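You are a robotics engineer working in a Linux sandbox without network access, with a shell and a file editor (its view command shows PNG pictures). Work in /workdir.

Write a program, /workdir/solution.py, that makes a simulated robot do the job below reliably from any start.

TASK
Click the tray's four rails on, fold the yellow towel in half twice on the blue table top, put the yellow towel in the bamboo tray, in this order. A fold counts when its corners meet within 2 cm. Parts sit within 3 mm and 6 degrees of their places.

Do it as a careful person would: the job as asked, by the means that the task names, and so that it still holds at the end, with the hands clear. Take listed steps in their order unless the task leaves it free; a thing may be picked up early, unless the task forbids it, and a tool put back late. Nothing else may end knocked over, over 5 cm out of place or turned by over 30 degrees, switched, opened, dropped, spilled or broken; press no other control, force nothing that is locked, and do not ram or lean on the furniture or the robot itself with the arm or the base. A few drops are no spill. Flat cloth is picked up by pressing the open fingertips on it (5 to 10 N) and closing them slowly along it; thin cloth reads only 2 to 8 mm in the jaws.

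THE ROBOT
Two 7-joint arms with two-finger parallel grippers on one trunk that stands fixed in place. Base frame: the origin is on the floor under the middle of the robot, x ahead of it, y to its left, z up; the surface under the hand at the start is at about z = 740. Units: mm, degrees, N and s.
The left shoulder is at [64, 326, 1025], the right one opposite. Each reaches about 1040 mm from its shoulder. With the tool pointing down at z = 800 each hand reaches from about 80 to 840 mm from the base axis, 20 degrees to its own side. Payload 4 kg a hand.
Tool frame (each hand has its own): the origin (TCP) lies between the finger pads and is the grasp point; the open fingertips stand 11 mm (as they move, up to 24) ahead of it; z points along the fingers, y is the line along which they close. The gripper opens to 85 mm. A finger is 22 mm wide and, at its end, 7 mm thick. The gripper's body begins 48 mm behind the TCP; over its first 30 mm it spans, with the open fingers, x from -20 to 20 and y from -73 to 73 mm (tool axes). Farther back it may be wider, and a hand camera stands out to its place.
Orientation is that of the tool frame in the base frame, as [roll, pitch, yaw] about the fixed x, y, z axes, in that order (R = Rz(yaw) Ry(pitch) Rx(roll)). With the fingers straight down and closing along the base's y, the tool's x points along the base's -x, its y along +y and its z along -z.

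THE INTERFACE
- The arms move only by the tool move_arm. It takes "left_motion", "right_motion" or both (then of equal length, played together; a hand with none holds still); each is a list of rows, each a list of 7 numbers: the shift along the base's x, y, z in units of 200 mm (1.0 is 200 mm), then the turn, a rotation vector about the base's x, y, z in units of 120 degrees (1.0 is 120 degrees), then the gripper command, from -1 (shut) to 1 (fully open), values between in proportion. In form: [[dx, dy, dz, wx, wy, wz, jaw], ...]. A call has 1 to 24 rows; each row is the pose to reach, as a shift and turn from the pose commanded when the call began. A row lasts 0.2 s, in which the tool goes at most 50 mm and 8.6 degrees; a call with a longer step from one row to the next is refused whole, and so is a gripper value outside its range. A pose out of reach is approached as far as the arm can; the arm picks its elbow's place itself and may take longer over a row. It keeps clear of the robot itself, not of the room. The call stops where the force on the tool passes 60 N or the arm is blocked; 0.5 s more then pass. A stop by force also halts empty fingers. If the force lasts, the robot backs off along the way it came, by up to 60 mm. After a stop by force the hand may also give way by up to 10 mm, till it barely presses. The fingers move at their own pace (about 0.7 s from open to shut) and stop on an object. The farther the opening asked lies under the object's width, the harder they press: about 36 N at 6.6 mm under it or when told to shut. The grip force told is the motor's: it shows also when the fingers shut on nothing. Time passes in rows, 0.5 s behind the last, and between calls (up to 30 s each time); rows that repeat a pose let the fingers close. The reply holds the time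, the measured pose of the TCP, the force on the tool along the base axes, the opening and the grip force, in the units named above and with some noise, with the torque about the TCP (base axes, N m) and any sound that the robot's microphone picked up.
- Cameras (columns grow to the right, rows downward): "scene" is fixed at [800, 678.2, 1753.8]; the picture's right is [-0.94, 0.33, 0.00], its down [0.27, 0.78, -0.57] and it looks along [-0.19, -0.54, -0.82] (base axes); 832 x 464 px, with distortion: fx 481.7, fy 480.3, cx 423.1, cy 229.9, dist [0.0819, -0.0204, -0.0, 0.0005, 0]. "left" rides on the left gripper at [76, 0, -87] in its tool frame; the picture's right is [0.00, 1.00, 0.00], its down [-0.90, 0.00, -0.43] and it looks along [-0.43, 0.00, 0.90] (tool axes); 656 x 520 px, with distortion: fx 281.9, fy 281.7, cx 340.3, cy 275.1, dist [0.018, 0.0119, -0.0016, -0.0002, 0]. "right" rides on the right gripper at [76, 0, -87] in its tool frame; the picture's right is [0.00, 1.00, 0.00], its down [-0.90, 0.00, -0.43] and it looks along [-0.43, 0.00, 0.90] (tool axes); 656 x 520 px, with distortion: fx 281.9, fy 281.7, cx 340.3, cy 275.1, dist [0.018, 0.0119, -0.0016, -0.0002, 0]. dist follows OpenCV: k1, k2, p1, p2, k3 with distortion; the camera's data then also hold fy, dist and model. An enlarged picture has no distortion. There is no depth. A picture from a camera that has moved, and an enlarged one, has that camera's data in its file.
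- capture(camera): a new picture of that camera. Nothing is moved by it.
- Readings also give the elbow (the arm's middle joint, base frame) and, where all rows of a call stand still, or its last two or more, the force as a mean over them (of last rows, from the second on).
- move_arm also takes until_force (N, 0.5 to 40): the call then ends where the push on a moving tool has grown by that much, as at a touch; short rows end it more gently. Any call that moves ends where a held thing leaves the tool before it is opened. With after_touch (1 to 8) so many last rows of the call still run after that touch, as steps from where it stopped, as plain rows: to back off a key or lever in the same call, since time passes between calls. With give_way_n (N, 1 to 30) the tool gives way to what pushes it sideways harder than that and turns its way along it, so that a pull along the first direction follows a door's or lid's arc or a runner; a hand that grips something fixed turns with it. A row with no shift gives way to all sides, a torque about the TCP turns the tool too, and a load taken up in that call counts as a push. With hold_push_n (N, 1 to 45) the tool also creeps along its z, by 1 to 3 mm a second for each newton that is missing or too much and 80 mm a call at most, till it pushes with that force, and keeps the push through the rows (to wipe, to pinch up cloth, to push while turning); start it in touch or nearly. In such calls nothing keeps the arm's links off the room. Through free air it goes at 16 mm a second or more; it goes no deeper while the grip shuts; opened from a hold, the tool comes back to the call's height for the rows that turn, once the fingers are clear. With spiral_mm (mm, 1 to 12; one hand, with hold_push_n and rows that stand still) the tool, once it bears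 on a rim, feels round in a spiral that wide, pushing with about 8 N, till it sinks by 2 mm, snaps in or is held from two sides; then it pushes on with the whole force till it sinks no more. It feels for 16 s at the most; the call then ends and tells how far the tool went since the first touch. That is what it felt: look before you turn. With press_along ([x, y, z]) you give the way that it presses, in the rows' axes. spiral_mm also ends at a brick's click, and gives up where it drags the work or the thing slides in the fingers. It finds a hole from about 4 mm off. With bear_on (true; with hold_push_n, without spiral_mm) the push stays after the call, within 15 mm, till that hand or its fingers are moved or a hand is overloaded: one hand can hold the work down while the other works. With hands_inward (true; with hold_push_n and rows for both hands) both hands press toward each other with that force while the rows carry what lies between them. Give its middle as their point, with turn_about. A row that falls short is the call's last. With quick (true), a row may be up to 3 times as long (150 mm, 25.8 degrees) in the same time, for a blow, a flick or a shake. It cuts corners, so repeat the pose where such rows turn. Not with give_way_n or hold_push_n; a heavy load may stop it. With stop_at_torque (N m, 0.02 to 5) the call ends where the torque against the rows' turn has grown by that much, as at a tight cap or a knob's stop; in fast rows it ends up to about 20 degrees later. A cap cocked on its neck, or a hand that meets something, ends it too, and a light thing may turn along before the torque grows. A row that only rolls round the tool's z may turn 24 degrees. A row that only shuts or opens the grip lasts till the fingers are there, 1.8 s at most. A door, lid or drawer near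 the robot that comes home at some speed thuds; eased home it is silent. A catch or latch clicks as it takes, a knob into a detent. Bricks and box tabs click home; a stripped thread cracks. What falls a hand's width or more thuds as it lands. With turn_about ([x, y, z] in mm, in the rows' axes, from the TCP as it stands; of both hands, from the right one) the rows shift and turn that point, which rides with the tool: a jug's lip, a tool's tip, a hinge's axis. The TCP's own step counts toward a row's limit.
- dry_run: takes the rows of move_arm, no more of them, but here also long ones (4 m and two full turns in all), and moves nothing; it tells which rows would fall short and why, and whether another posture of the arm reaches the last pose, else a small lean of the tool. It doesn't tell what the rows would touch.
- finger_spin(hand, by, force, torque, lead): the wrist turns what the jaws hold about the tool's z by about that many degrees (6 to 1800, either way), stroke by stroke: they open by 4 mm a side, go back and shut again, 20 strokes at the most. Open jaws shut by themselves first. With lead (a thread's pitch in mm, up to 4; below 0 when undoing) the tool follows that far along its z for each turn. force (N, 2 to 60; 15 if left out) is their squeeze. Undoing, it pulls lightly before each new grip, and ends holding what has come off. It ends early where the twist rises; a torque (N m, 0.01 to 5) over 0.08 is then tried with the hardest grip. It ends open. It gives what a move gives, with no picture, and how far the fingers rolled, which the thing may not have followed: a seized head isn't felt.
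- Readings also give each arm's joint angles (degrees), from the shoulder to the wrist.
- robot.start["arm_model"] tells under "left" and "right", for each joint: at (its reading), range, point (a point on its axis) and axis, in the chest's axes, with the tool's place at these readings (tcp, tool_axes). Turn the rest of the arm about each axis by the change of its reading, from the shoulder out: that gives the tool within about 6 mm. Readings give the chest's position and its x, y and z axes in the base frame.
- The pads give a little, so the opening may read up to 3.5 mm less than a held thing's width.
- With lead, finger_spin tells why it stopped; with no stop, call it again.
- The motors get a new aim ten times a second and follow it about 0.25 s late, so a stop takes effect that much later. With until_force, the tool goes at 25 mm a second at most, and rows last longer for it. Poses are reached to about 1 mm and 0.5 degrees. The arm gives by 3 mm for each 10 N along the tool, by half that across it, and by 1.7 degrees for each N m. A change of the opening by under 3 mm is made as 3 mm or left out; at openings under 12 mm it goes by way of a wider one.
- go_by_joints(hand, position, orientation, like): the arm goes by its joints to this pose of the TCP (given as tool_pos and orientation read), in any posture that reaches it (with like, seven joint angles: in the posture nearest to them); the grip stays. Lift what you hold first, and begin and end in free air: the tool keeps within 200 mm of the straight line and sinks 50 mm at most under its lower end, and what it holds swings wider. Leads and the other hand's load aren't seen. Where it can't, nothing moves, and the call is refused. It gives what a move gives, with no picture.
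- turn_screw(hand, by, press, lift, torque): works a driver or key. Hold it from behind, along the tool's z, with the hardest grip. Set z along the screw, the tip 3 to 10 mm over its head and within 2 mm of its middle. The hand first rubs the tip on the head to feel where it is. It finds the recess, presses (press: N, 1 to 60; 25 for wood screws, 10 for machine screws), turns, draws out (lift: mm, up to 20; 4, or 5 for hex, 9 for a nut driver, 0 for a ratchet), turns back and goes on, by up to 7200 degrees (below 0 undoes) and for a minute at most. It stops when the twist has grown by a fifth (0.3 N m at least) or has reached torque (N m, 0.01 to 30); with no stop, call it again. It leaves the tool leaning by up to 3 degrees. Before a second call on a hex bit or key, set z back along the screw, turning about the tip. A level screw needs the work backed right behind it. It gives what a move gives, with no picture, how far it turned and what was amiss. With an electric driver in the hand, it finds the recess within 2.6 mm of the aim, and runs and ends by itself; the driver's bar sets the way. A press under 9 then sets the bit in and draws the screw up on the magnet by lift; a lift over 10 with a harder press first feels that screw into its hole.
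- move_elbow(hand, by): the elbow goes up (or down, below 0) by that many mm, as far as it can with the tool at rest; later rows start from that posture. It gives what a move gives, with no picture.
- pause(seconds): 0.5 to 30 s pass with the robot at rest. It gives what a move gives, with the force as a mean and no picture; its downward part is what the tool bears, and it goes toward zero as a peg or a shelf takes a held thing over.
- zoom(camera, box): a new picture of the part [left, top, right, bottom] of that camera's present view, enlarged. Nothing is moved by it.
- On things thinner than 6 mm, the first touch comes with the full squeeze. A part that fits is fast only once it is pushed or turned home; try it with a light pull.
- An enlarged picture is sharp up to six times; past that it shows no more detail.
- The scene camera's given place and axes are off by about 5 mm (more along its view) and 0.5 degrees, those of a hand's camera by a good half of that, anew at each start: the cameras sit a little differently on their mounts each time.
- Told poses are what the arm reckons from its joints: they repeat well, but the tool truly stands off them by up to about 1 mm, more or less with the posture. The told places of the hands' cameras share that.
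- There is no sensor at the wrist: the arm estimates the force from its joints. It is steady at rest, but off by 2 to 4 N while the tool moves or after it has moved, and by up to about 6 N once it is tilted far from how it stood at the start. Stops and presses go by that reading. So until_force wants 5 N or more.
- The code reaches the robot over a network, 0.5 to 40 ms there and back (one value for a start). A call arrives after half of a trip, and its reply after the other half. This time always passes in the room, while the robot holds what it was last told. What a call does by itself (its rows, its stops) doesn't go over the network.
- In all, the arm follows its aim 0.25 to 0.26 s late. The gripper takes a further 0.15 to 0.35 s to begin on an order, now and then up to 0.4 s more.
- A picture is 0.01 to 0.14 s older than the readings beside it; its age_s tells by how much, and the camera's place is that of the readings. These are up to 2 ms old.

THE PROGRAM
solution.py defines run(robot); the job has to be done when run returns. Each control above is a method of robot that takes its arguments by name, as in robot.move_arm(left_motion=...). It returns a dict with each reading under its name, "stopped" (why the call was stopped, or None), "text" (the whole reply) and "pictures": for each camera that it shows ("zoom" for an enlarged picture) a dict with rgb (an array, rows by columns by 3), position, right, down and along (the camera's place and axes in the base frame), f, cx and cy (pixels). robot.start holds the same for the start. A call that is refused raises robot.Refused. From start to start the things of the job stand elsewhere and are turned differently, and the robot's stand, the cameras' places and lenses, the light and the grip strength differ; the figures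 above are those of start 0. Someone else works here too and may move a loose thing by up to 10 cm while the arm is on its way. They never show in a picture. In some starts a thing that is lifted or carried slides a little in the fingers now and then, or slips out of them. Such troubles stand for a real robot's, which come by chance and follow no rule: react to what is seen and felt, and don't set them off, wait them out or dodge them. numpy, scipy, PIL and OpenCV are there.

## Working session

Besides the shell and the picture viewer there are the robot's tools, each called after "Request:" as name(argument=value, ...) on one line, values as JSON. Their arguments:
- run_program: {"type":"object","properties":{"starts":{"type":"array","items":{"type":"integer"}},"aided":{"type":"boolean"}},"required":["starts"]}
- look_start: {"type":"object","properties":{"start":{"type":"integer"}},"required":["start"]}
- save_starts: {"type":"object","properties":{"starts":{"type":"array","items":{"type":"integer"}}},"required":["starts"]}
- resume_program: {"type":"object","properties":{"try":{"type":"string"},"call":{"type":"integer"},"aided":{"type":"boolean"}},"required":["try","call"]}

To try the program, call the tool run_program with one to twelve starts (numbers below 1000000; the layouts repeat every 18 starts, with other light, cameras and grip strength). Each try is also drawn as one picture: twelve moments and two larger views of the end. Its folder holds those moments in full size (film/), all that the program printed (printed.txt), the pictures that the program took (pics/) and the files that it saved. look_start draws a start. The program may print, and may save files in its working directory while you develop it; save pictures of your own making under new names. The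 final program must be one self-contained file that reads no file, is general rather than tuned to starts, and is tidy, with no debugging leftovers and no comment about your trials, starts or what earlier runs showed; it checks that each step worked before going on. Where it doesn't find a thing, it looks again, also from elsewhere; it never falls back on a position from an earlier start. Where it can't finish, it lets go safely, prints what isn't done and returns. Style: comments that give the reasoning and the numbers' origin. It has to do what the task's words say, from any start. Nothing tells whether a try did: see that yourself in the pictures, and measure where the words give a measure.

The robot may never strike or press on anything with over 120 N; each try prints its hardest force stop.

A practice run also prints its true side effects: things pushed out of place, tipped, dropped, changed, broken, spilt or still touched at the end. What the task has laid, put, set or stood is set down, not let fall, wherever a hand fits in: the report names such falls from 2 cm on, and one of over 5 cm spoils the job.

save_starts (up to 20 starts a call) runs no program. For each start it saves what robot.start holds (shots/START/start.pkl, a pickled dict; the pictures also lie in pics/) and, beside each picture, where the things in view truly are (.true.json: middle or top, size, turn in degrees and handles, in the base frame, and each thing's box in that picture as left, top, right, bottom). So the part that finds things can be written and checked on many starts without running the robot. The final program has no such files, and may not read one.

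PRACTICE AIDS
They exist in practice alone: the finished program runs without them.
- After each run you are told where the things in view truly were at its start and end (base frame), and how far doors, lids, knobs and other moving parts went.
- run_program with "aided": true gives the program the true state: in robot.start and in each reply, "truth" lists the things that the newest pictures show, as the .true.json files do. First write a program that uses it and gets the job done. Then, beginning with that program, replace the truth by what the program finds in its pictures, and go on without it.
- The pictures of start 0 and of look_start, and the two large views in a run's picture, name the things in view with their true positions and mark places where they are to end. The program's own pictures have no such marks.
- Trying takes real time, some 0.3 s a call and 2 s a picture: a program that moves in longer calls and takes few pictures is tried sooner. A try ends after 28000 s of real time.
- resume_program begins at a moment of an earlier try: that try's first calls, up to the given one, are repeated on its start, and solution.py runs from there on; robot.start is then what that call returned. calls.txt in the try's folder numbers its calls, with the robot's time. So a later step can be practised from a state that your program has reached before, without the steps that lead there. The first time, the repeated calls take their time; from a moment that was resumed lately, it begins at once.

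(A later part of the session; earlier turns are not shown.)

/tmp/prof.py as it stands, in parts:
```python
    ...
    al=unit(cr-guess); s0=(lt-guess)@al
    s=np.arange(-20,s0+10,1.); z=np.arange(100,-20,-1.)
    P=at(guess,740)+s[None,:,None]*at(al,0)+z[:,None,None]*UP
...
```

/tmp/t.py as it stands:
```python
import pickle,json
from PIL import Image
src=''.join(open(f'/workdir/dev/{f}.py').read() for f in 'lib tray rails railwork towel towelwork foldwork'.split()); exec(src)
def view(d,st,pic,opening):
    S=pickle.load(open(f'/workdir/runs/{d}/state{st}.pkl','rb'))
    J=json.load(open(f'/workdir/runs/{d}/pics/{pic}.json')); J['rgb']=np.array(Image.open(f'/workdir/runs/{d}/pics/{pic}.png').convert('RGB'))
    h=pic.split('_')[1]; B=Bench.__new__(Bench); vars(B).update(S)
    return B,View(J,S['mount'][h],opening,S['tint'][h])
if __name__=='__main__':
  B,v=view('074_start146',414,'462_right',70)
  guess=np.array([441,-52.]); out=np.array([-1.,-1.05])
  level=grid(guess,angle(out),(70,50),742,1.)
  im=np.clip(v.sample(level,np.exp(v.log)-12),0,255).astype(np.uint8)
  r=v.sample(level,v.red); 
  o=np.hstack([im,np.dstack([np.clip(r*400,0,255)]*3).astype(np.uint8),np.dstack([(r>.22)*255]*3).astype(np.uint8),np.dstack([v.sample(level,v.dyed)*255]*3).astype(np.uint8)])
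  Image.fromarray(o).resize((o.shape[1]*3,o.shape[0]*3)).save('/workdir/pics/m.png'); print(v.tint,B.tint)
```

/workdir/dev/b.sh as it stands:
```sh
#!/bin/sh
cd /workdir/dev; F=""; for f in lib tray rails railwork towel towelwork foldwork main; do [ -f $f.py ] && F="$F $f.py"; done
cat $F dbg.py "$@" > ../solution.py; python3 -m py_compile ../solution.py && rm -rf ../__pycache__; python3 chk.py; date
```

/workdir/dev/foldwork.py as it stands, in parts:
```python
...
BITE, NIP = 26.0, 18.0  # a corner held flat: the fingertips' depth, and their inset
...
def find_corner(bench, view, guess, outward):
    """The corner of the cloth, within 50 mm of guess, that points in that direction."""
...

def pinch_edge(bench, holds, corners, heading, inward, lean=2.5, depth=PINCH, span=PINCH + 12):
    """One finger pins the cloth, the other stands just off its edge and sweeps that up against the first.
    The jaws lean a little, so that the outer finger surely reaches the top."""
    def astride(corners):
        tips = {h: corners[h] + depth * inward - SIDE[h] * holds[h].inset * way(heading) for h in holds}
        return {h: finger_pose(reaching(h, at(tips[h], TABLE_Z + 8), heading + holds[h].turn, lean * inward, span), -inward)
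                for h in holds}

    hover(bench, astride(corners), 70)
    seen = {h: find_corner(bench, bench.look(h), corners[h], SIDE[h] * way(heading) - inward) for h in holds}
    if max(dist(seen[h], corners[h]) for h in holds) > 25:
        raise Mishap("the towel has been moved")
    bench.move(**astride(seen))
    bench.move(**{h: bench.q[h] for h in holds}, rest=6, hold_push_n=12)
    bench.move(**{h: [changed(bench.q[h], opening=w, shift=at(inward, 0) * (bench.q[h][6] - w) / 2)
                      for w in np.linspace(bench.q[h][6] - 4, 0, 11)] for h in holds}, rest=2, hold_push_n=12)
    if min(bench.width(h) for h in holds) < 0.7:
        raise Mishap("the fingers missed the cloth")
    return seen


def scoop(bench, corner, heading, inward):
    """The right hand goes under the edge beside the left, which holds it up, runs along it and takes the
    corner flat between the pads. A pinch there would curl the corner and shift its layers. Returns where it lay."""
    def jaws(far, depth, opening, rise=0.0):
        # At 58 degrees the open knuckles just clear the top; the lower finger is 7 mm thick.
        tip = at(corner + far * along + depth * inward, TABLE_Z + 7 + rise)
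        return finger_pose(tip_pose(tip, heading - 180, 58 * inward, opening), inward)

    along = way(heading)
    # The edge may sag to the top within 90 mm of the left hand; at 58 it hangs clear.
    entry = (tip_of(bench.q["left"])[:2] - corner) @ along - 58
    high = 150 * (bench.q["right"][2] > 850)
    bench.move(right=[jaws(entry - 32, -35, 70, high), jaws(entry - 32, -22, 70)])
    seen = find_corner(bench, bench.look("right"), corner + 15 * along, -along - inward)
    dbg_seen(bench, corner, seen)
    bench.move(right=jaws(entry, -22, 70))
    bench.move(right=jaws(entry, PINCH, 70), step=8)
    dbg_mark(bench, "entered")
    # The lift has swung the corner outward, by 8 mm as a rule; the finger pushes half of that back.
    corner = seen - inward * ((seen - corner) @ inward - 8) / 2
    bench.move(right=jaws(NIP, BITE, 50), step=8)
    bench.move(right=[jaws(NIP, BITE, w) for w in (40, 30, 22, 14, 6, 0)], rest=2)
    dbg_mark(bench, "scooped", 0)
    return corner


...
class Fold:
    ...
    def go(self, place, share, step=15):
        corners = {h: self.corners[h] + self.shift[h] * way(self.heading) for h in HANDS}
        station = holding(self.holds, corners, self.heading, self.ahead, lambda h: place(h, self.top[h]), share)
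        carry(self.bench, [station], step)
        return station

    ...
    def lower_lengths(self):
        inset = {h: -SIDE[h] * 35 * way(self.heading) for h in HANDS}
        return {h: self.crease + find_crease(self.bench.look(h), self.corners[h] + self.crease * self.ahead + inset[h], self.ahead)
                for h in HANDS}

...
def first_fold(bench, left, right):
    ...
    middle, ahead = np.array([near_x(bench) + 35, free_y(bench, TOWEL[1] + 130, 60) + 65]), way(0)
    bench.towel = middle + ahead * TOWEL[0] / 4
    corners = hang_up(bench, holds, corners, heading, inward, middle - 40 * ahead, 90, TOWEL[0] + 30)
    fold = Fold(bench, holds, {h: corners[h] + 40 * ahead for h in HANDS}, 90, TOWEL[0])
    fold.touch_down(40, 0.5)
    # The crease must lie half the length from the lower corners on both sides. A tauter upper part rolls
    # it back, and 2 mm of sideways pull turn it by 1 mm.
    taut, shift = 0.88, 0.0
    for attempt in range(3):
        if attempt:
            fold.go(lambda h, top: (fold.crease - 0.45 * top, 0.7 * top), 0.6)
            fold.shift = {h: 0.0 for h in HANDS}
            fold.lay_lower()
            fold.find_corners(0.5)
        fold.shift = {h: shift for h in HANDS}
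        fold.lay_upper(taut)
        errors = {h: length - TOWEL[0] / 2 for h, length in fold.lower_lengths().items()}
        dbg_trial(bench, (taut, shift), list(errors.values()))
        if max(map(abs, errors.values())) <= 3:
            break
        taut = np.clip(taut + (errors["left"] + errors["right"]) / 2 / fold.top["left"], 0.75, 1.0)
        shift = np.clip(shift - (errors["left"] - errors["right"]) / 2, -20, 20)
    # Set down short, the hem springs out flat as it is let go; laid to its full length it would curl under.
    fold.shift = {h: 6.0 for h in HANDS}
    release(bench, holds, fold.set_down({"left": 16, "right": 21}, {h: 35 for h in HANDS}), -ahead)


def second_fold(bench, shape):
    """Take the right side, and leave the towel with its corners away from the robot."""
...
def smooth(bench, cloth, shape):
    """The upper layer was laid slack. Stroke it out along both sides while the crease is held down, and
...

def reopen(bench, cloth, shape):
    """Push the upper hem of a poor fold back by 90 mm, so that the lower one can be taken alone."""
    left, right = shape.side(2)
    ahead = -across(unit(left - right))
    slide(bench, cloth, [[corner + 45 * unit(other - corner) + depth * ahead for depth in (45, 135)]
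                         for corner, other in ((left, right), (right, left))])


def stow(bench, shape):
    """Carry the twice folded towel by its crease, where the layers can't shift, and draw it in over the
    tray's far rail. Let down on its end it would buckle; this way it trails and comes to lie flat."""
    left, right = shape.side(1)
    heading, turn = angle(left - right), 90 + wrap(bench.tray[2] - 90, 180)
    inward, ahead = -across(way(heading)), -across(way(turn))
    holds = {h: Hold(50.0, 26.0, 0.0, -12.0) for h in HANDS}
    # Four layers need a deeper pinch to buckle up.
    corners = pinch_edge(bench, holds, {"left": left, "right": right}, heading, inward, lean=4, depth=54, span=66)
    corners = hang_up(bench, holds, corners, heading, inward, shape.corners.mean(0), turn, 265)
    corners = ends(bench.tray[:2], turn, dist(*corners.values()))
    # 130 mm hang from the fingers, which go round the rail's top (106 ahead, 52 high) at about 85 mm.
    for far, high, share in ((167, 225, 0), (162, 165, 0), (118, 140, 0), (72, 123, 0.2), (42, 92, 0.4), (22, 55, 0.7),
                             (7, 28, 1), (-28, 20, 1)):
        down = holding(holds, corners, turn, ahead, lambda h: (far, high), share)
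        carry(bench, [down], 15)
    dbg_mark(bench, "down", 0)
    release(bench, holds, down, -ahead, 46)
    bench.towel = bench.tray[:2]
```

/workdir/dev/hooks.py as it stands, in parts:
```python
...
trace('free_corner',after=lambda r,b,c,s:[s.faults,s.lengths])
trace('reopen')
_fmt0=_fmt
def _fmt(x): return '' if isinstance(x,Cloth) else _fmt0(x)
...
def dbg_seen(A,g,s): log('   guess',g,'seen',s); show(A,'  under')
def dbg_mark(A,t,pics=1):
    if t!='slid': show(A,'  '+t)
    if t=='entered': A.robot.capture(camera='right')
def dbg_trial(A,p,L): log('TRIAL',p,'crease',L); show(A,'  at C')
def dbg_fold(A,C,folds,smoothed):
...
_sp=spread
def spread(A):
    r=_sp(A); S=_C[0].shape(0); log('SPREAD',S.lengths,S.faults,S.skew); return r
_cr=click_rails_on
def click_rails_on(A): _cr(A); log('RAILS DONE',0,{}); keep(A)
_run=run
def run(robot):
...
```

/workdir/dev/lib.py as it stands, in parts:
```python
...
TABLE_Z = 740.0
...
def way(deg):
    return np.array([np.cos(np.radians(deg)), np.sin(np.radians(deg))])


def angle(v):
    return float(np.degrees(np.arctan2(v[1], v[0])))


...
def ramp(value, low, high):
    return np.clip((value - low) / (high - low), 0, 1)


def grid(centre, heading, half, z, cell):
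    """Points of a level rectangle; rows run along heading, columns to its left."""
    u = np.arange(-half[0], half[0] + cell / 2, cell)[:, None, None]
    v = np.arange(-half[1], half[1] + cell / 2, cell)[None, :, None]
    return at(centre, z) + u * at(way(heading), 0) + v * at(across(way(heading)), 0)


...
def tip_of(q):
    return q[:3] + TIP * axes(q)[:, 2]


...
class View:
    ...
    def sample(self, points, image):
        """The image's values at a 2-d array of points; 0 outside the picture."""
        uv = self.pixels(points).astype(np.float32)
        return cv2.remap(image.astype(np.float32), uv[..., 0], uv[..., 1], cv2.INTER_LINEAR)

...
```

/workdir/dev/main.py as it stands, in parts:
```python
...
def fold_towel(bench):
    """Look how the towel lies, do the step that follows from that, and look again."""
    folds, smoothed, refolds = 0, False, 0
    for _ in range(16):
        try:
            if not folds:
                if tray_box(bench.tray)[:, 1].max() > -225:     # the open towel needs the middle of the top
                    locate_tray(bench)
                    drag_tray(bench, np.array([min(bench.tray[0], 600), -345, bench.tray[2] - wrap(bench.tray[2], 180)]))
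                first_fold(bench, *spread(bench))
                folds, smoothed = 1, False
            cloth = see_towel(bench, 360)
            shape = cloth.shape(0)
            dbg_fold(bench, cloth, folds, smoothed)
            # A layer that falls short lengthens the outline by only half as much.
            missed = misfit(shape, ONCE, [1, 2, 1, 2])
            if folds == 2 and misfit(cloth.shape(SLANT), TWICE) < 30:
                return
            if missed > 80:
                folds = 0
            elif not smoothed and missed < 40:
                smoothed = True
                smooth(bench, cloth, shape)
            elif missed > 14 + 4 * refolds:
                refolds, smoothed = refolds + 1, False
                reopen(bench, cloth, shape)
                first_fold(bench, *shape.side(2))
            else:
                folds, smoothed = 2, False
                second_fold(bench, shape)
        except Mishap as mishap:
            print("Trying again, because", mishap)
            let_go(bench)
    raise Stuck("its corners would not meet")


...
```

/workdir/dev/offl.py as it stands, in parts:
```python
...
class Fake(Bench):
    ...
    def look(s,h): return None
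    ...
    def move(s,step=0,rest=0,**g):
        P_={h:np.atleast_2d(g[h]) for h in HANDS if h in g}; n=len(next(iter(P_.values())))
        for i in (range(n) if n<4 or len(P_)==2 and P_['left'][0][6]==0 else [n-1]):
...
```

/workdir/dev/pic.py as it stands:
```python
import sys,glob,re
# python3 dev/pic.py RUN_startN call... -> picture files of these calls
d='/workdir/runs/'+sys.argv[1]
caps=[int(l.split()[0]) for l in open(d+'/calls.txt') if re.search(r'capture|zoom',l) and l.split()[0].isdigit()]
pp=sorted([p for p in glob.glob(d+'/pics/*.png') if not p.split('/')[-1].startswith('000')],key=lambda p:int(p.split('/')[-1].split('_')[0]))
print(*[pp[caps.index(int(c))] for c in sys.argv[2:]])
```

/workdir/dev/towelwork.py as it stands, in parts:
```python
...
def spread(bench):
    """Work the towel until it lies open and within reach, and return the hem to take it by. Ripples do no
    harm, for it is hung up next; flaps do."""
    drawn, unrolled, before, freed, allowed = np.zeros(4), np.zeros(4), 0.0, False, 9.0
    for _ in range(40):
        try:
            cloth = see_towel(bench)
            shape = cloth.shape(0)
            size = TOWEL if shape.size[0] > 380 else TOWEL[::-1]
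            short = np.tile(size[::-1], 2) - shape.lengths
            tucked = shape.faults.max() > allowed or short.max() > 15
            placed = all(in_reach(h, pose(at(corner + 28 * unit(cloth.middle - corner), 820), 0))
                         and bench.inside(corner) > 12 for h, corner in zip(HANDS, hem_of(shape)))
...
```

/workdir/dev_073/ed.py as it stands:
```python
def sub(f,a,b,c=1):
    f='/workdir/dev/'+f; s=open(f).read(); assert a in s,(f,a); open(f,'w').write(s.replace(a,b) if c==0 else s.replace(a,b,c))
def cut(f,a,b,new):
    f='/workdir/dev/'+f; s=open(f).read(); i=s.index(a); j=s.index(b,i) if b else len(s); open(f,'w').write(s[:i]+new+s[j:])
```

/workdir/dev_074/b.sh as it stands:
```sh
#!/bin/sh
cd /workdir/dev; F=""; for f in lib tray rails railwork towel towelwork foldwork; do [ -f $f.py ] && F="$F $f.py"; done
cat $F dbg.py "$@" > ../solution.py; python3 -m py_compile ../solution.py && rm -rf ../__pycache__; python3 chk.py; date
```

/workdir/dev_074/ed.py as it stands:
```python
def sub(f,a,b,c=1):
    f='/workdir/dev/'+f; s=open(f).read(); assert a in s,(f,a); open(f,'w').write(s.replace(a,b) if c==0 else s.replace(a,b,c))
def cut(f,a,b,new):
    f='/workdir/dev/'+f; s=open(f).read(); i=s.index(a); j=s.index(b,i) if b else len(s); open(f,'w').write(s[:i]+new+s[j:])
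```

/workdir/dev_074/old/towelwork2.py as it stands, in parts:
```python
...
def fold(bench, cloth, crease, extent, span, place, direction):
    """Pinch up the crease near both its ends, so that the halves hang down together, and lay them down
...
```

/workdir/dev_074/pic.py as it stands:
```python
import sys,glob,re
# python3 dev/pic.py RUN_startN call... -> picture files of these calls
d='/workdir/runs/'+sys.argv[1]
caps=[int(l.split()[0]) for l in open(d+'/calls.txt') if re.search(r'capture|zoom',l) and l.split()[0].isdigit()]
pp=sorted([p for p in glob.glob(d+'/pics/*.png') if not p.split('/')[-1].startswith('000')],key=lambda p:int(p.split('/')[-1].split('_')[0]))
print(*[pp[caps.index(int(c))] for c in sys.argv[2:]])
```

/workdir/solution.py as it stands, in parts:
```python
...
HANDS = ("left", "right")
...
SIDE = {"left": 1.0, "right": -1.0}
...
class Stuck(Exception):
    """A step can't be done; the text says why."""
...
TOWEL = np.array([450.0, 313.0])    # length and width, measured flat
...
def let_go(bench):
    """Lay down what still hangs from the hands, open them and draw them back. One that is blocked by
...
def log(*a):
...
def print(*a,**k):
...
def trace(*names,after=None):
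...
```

View /workdir/pics/m.png

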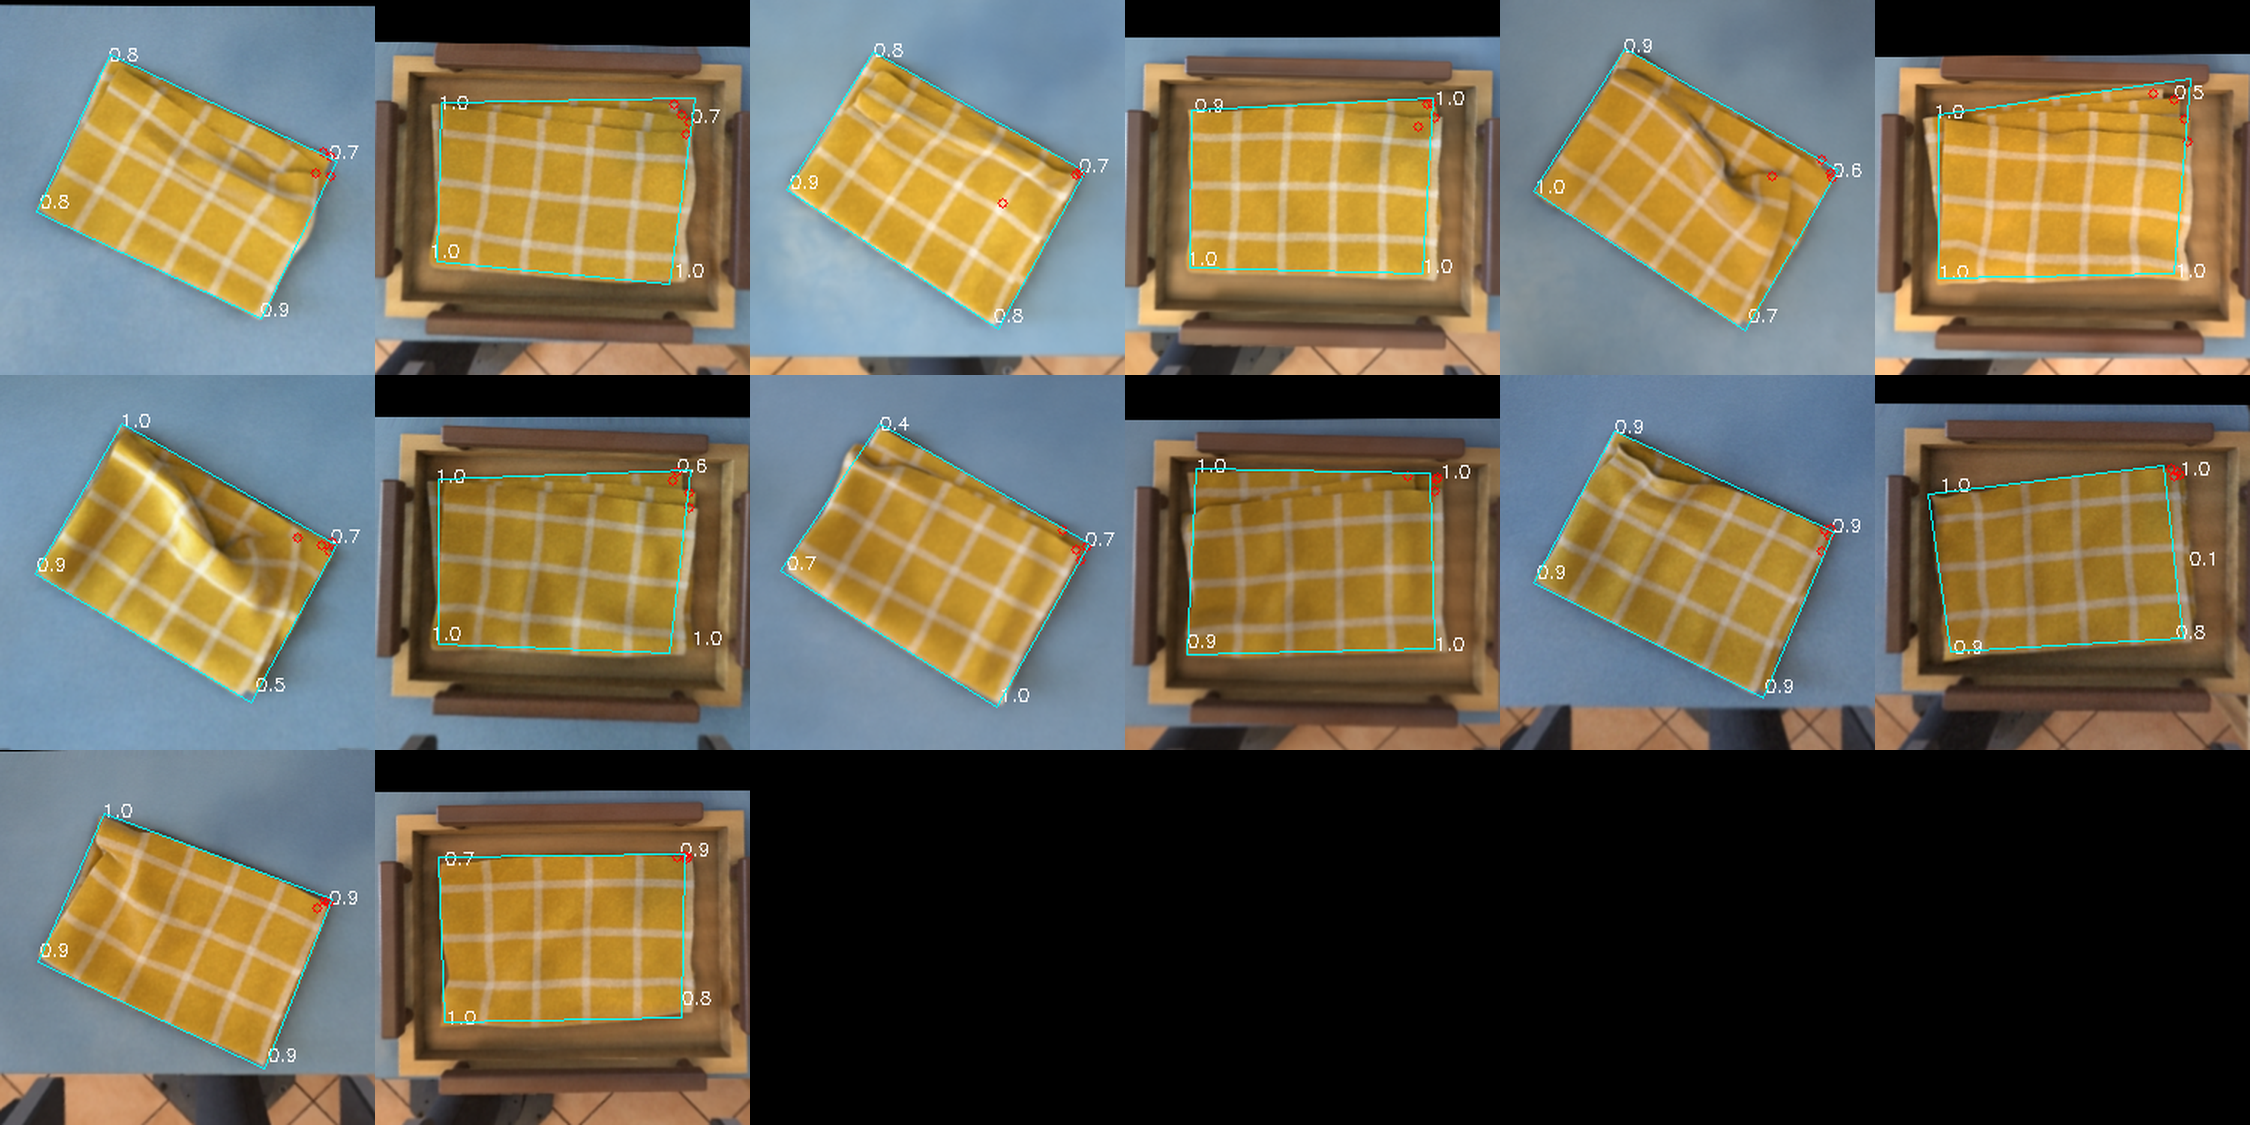

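```bash
cd /workdir; rm -rf dev_076; cp -r dev dev_076; cd dev; python3 - <<'E'
exec(open('/workdir/dev/ed.py').read())
sub('foldwork.py','''def pinch_edge(''','''def find_gap(view, corner, along, span):
    """How far from the corner an edge that is held up beyond span has risen 18 mm off the top."""
    line = grid(corner + along * span / 2, angle(along), (span / 2, 0), TABLE_Z + 18, 1.0)
    cloth = (view.sample(line, view.red) > 0.22) & (view.sample(line, view.yellow - view.red) > 0.24)
    return np.flatnonzero(ndimage.binary_opening(cloth.ravel(), np.ones(4))).max(initial=0)


def pinch_edge(''')
cut('foldwork.py','''    along = way(heading)
    # The edge may sag''','''    bench.move(right=jaws(NIP, BITE, 50), step=8)''','''    along = way(heading)
    span = (tip_of(bench.q["left"])[:2] - corner) @ along
    high = 150 * (bench.q["right"][2] > 850)
    bench.move(right=[jaws(span - 90, -35, 70, high), jaws(span - 90, -20, 70)])
    view = bench.look("right")
    seen = find_corner(bench, view, corner + 15 * along, -along - inward)
    dbg_seen(bench, corner, seen)
    # Go in just where the edge hangs clear: any nearer to the left hand, the upper finger meets the upper layer.
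    entry = np.clip(find_gap(view, corner, along, span - 35) + 6, span - 100, span - 55)
    dbg_entry(span - entry)
    bench.move(right=jaws(entry, -20, 85))
    bench.move(right=jaws(entry, 34 + 8 * ramp(entry - span, -85, -60), 85), step=8)
    dbg_mark(bench, "entered")
    # The lift has swung the corner outward, by 8 mm as a rule; the finger pushes half of that back.
    corner = seen - inward * ((seen - corner) @ inward - 8) / 2
''')
E
sed -n '/^def scoop/,/^def holding/p' foldwork.py
cd /workdir; sed -i 's/^    s=np.arange(-20,s0+10,1.); z=/    print(d,round(s0),"gap from hand",round(s0-find_gap(v,guess,al,s0-35)-6))\n&/' /tmp/prof.py; python3 /tmp/prof.py 074_start{144,145,151,155,157,159,160} 076_start{163,164,165,166,167,168,169,170,172,173,174} 071_start{96,97,98,99,100,101,104,106,107,108,110}
```

```text
def scoop(bench, corner, heading, inward):
    """The right hand goes under the edge beside the left, which holds it up, runs along it and takes the
    corner flat between the pads. A pinch there would curl the corner and shift its layers. Returns where it lay."""
    def jaws(far, depth, opening, rise=0.0):
        # At 58 degrees the open knuckles just clear the top; the lower finger is 7 mm thick.
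        tip = at(corner + far * along + depth * inward, TABLE_Z + 7 + rise)
        return finger_pose(tip_pose(tip, heading - 180, 58 * inward, opening), inward)

    along = way(heading)
    span = (tip_of(bench.q["left"])[:2] - corner) @ along
    high = 150 * (bench.q["right"][2] > 850)
    bench.move(right=[jaws(span - 90, -35, 70, high), jaws(span - 90, -20, 70)])
    view = bench.look("right")
    seen = find_corner(bench, view, corner + 15 * along, -along - inward)
    dbg_seen(bench, corner, seen)
    # Go in just where the edge hangs clear: any nearer to the left hand, the upper finger meets the upper layer.
    entry = np.clip(find_gap(view, corner, along, span - 35) + 6, span - 100, span - 55)
    dbg_entry(span - entry)
    bench.move(right=jaws(entry, -20, 85))
    bench.move(right=jaws(entry, 34 + 8 * ramp(entry - span, -85, -60), 85), step=8)
    dbg_mark(bench, "entered")
    # The lift has swung the corner outward, by 8 mm as a rule; the finger pushes half of that back.
    corner = seen - inward * ((seen - corner) @ inward - 8) / 2
    bench.move(right=jaws(NIP, BITE, 50), step=8)
    bench.move(right=[jaws(NIP, BITE, w) for w in (40, 30, 22, 14, 6, 0)], rest=2)
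    dbg_mark(bench, "scooped", 0)
    return corner


def take_side(bench, corner, crease, inward, holds):
    """Take a side of the folded towel: the left hand pinches it near the crease, where the layers can't
    shift, and lifts it; the right hand scoops the loose end. Two layers laid flat read 2.2 to 2.5 mm."""
    along, pinch = unit(crease - corner), {"left": holds["left"]}
    crease = pinch_edge(bench, pinch, {"left": crease - 8 * along}, angle(along), inward)["left"]
    down = bench.q["left"].copy()
    for rise, least, most in ((72, 2.0, 2.75), (90, 1.4, 6.0)):
        carry(bench, [{"left": changed(down, shift=at(-rise / 9 * along, rise))}], 12)
        held = scoop(bench, corner, angle(along), inward)
        if least < bench.width("right") < most:
            return {"left": crease, "right": held}
        q = finger_pose(changed(bench.q["right"], opening=50), inward)
        bench.move(right=[q, changed(q, shift=at(-65 * inward, 0))], step=10)
    release(bench, pinch, {"left": changed(down, shift=8 * UP)}, -inward)
    raise Mishap("the fingers did not get the corner")


def holding(holds, corners, heading, ahead, place, share=1.0):
074_start144 192 gap from hand 104
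074_start145 192 gap from hand 110
074_start151 191 gap from hand 83
074_start155 192 gap from hand 99
074_start157 191 gap from hand 44
074_start159 190 gap from hand 88
074_start160 187 gap from hand 105
076_start163 191 gap from hand 112
076_start164 186 gap from hand 126
076_start165 191 gap from hand 114
076_start166 190 gap from hand 103
076_start167 179 gap from hand 107
076_start168 189 gap from hand 106
076_start169 186 gap from hand 98
076_start170 176 gap from hand 100
076_start172 192 gap from hand 117
076_start173 187 gap from hand 137
076_start174 201 gap from hand 52
071_start96 177 gap from hand 95
071_start97 179 gap from hand 100
071_start98 180 gap from hand 102
071_start99 180 gap from hand 109
071_start100 181 gap from hand 99
071_start101 172 gap from hand 99
071_start104 177 gap from hand 112
071_start106 183 gap from hand 117
071_start107 175 gap from hand 111
071_start108 183 gap from hand 109
071_start110 178 gap from hand 112
```

```bash
cd /workdir; sed -i 's/^    print(d,round(s0).*/&\n    ln=grid(guess+al*(s0-80),angle(al),(50,0),758,5.); print(" ",(v.sample(ln,v.red).ravel()*100).astype(int).tolist()); print(" ",(v.sample(ln,v.yellow).ravel()*100).astype(int).tolist())/' /tmp/prof.py; python3 /tmp/prof.py 074_start{144,145,151,155,157,159,160} 076_start{163,164,170,173,174} 071_start{100,108}
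```

```text
074_start144 192 gap from hand 104
  [26, 32, 38, 35, 33, 32, 31, 3, -2, 2, 2, 5, 0, -2, -2, -2, -4, -4, 0, -3, 0]
  [36, 55, 63, 70, 67, 45, 50, 1, 6, 2, 2, 1, 0, 0, 0, -1, -3, 1, -3, -3, -1]
074_start145 192 gap from hand 110
  [36, 37, 36, 30, 25, 1, 0, -2, -3, -3, -2, -4, -4, -2, -3, -2, -4, -2, 0, -1, -1]
  [73, 80, 81, 46, 32, -6, -7, -5, -6, -5, -6, -6, -6, -6, -5, -7, -3, -5, -4, -4, -6]
074_start151 191 gap from hand 83
  [30, 40, 33, 29, 38, 36, 35, 32, 38, 31, 30, 22, 0, 0, 0, 0, 0, 0, 0, 0, -1]
  [45, 93, 59, 37, 83, 80, 71, 57, 91, 43, 35, 28, -1, 0, 0, 0, 0, -1, 0, -1, -1]
074_start155 192 gap from hand 99
  [35, 33, 27, 28, 38, 39, 37, 37, 1, 0, 0, 0, -2, -2, -1, -1, -2, -3, -3, -3, -3]
  [60, 50, 29, 32, 70, 65, 48, 58, -1, -1, -1, -1, -2, -2, -2, -3, -2, -3, -3, -4, -4]
074_start157 191 gap from hand 44
  [30, 28, 23, 34, 37, 37, 36, 36, 35, 38, 37, 35, 37, 36, 38, 38, 37, 4, -1, -3, -3]
  [42, 32, 24, 63, 86, 82, 81, 79, 72, 77, 71, 68, 72, 73, 71, 74, 64, 2, -3, -3, -3]
074_start159 190 gap from hand 88
  [34, 31, 39, 43, 43, 44, 43, 41, 10, -2, -1, -1, -1, 0, -3, -3, -2, -2, -2, -1, -1]
  [60, 45, 79, 90, 90, 86, 75, 74, 9, 0, 0, -1, -1, -2, -3, -2, -1, -2, 0, -2, -1]
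074_start160 187 gap from hand 105
  [29, 20, 22, 37, 33, 31, 4, -1, 2, 0, 0, 0, 0, 0, -1, -4, -1, -2, -3, -4, -3]
  [52, 24, 31, 73, 56, 50, -2, 0, 1, 0, 1, -3, -2, -3, -3, -1, -4, -3, -2, -2, -2]
076_start163 191 gap from hand 112
  [39, 47, 44, 39, 34, 7, -4, 0, 2, -1, 0, 0, -1, -2, 0, -1, 1, 1, 1, 0, 1]
  [58, 93, 77, 52, 53, 10, -5, -4, -5, -2, -2, -1, -4, -2, -4, -3, -1, -2, 0, 0, 0]
076_start164 186 gap from hand 126
  [34, 30, 32, 17, 0, 0, 0, -2, 0, -2, -1, -2, -2, -4, -4, -3, -3, -2, -3, -2, -3]
  [53, 43, 49, 20, -3, -3, -3, -3, -4, -3, -5, -4, -5, -5, -5, -5, -5, -5, -4, -5, -4]
076_start170 176 gap from hand 100
  [36, 32, 26, 38, 41, 37, 38, 8, 4, 1, 1, 0, 2, 4, 3, 3, 2, 2, 1, 3, 2]
  [71, 45, 29, 62, 80, 60, 59, 11, 5, 5, 4, 4, 4, 4, 5, 6, 6, 5, 5, 6, 7]
076_start173 187 gap from hand 137
  [41, 41, 35, 39, 31, 34, 4, 5, 3, 4, 3, 3, 0, 2, 2, 2, 2, 1, 3, 1, 5]
  [66, 56, 48, 49, 48, 50, 4, 4, 5, 4, 4, 3, 5, 3, 3, 1, 2, 4, 3, 3, 4]
076_start174 201 gap from hand 52
  [25, 31, 32, 34, 35, 37, 38, 33, 32, 41, 42, 39, 41, 41, 40, 32, 9, 6, 5, 5, 6]
  [30, 43, 46, 49, 53, 56, 67, 45, 42, 72, 72, 69, 70, 71, 69, 45, 7, 4, 4, 4, 4]
071_start100 181 gap from hand 99
  [48, 36, 38, 47, 49, 43, 5, 0, 0, 0, -1, -1, -2, -2, -2, -2, -1, -2, -2, -1, -2]
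  [117, 49, 56, 91, 93, 72, 3, -1, 0, 0, -1, -2, -2, -1, -1, -1, -1, -2, -1, -1, -1]
071_start108 183 gap from hand 109
  [30, 38, 41, 38, 37, 3, 0, -3, -1, -1, 0, 0, 0, -2, -3, -3, -2, -1, -2, 0, 0]
  [37, 67, 82, 64, 53, 0, -1, 0, -1, -2, -1, 0, -1, -3, -2, -2, -3, -2, -1, -1, 0]
```

```bash
cd /workdir; python3 - <<'E'
import glob,re
from PIL import Image,ImageDraw
rows=[]
for r,c0 in (('076_start165',438),('076_start169',470),('076_start173',319),('076_start162',0)):
    F=[f for f in sorted(glob.glob(f'runs/{r}/c[0-9]*.png')) if int(re.findall(r'c(\d+).png',f)[0])>=c0]
    F=F[:20] if r[-3:]!='162' else F[-10:]
    rows+= [F[i:i+10] for i in range(0,len(F),10)]
o=Image.new('RGB',(2100,168*len(rows)))
for j,R in enumerate(rows):
    for i,f in enumerate(R): o.paste(Image.open(f).resize((210,168),Image.LANCZOS),(i*210,j*168))
o.save('pics/m.png')
E
```

```text
(no output)
```

View /workdir/pics/m.png

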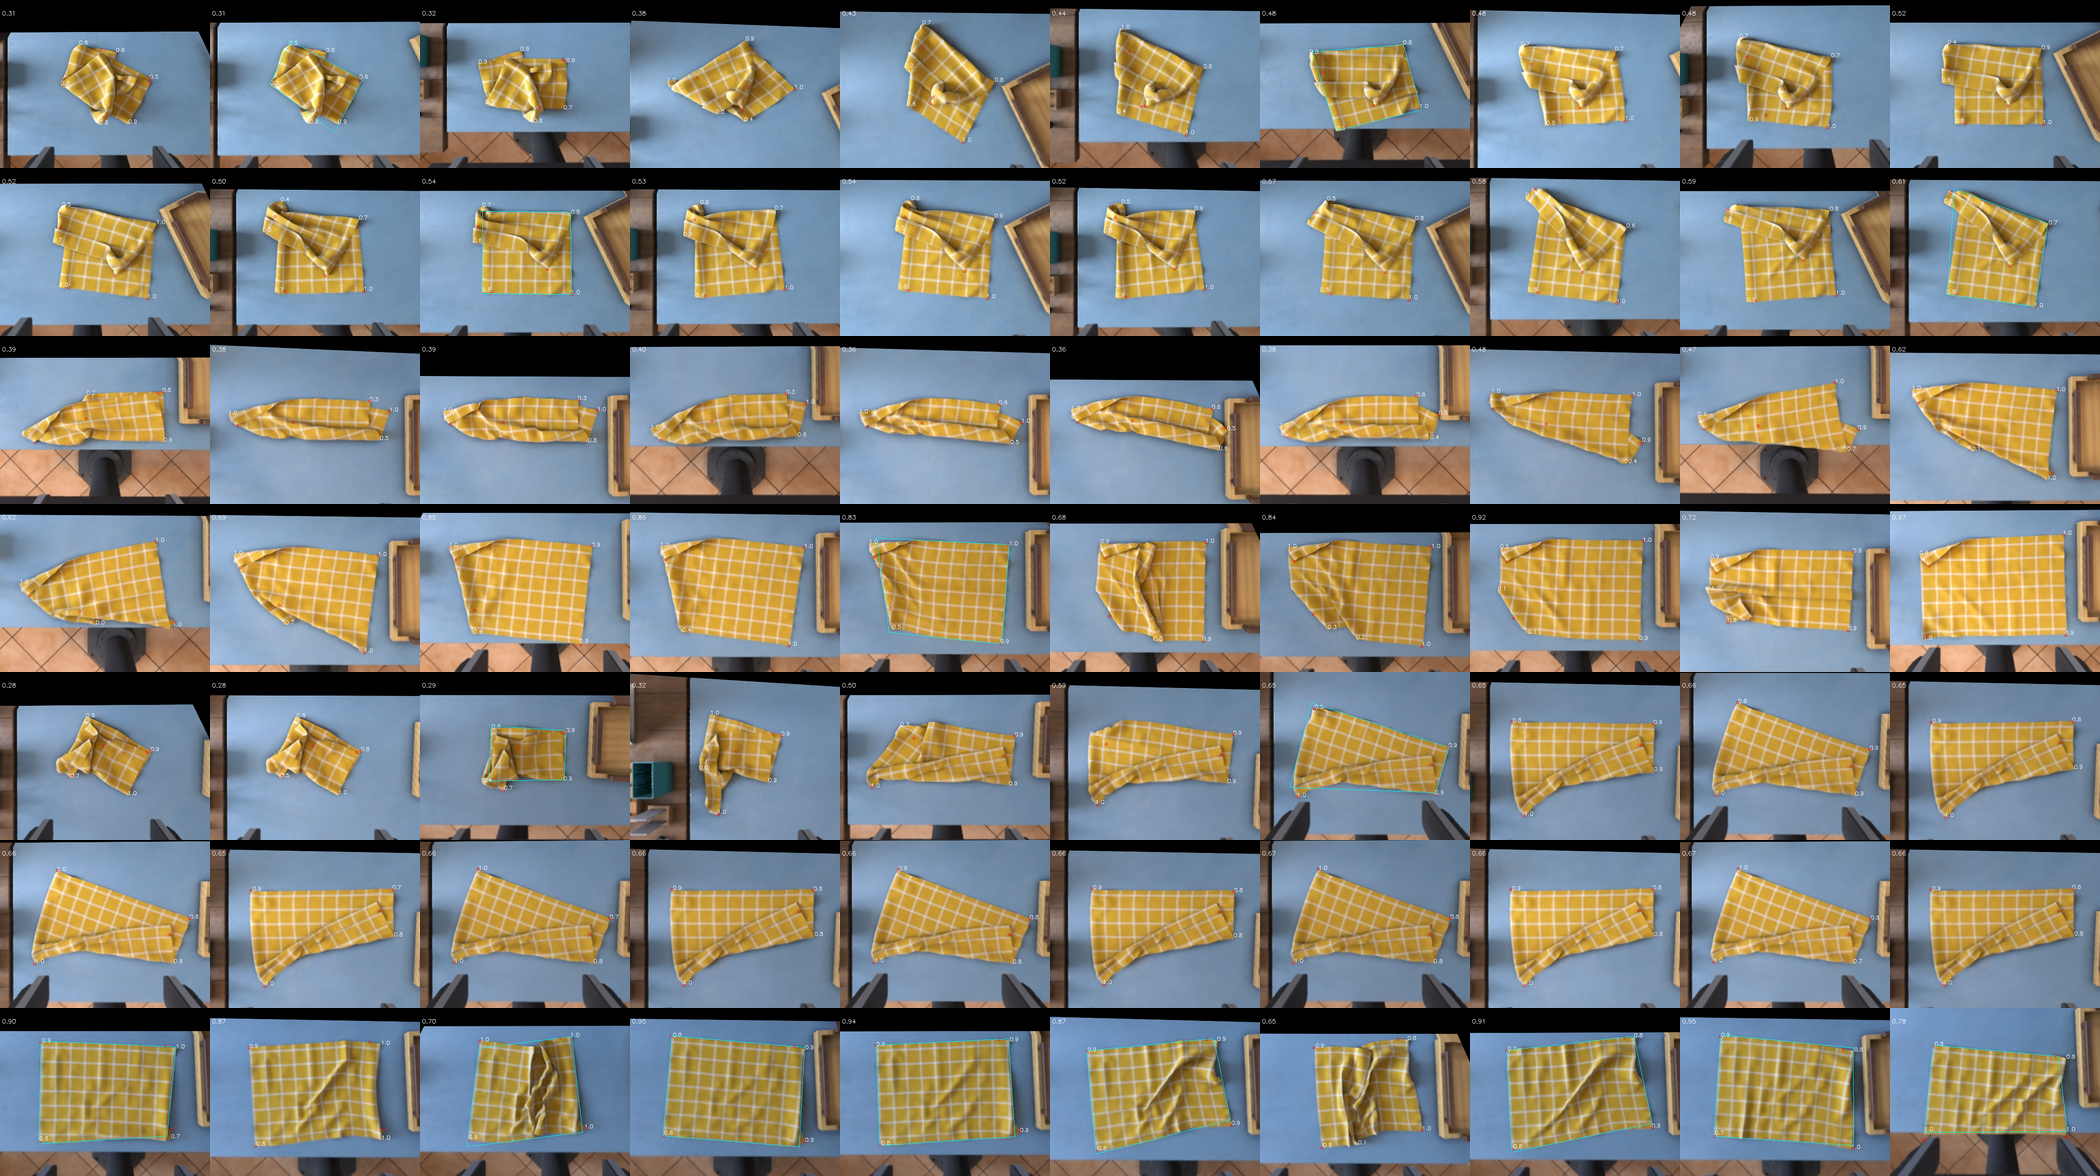

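```bash
cd /workdir/dev; python3 - <<'E'
exec(open('/workdir/dev/ed.py').read())
sub('foldwork.py','''    cloth = (view.sample(line, view.red) > 0.22) & (view.sample(line, view.yellow - view.red) > 0.24)
    return np.flatnonzero(ndimage.binary_opening(cloth.ravel(), np.ones(4))).max(initial=0)''',
'''    return np.flatnonzero(ndimage.binary_opening(view.sample(line, view.red).ravel() > 0.18, np.ones(4))).max(initial=0)''')
sub('foldwork.py','((72, 2.0, 2.75), (90, 1.4, 6.0))','((70, 2.0, 3.2), (80, 1.4, 6.0))')
sub('foldwork.py','''    for attempt in range(3):
        if attempt:
            fold.go(lambda h, top: (fold.crease - 0.45''','''    for attempt in range(7):
        if attempt:
            fold.go(lambda h, top: (fold.crease - 0.45''')
sub('foldwork.py','errors = {h: length - TOWEL[0] / 2 for h, length in fold.lower_lengths().items()}','errors = {h: length - TOWEL[0] / 2 + 1 + SIDE[h] for h, length in fold.lower_lengths().items()}')
sub('foldwork.py','if max(map(abs, errors.values())) <= 3:','if max(map(abs, errors.values())) <= 2.5 + attempt / 2:')
sub('foldwork.py','fold.shift = {h: 6.0 for h in HANDS}','fold.shift = {h: 4.0 for h in HANDS}')
cut('foldwork.py','def reopen(','def stow(','')
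cut('main.py','    folds, smoothed, refolds = 0, False, 0','            if not folds:','''    folds, smoothed = 0, 0
    for _ in range(12):
        try:
''')
sub('main.py','folds, smoothed = 1, False','folds, smoothed = 1, 0')
cut('main.py','            if missed > 80:','        except Mishap as mishap:\n            print("Trying again, because", mishap)\n            let_go(bench)\n    raise Stuck("its','''            if missed > 45:
                folds = 0
            elif smoothed < 1 + (missed > 14):
                smoothed += 1
                smooth(bench, cloth, shape)
            else:
                folds, smoothed = 2, 0
                second_fold(bench, shape)
''')
sub('hooks.py',"trace('reopen')\n","def dbg_entry(e): log('   entry',e)\n")
sub('hooks.py',"    if t=='entered': A.robot.capture(camera='right')\n","    if t=='entered': A.robot.capture(camera='right')\n")
sub('hooks.py',"def spread(A):\n","_NS=[0]\ndef spread(A):\n    _NS[0]+=1\n    if _NS[0]>2 or (_NS[0]>1 and _C[0].area<0.7): raise Stuck('dev: no respread')\n")
E
sed -n '/^def fold_towel/,/^def put_in/p' main.py; ./b.sh hooks.py; sed -i 's/for _ in range(40):/for _ in range(20):/' ../solution.py; grep -c "range(20)" ../solution.py
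```

```text
def fold_towel(bench):
    """Look how the towel lies, do the step that follows from that, and look again."""
    folds, smoothed = 0, 0
    for _ in range(12):
        try:
            if not folds:
                if tray_box(bench.tray)[:, 1].max() > -225:     # the open towel needs the middle of the top
                    locate_tray(bench)
                    drag_tray(bench, np.array([min(bench.tray[0], 600), -345, bench.tray[2] - wrap(bench.tray[2], 180)]))
                first_fold(bench, *spread(bench))
                folds, smoothed = 1, 0
            cloth = see_towel(bench, 360)
            shape = cloth.shape(0)
            dbg_fold(bench, cloth, folds, smoothed)
            # A layer that falls short lengthens the outline by only half as much.
            missed = misfit(shape, ONCE, [1, 2, 1, 2])
            if folds == 2 and misfit(cloth.shape(SLANT), TWICE) < 30:
                return
            if missed > 45:
                folds = 0
            elif smoothed < 1 + (missed > 14):
                smoothed += 1
                smooth(bench, cloth, shape)
            else:
                folds, smoothed = 2, 0
                second_fold(bench, shape)
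        except Mishap as mishap:
            print("Trying again, because", mishap)
            let_go(bench)
    raise Stuck("its corners would not meet")


def put_in_tray(bench):
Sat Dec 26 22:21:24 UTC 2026
1
```

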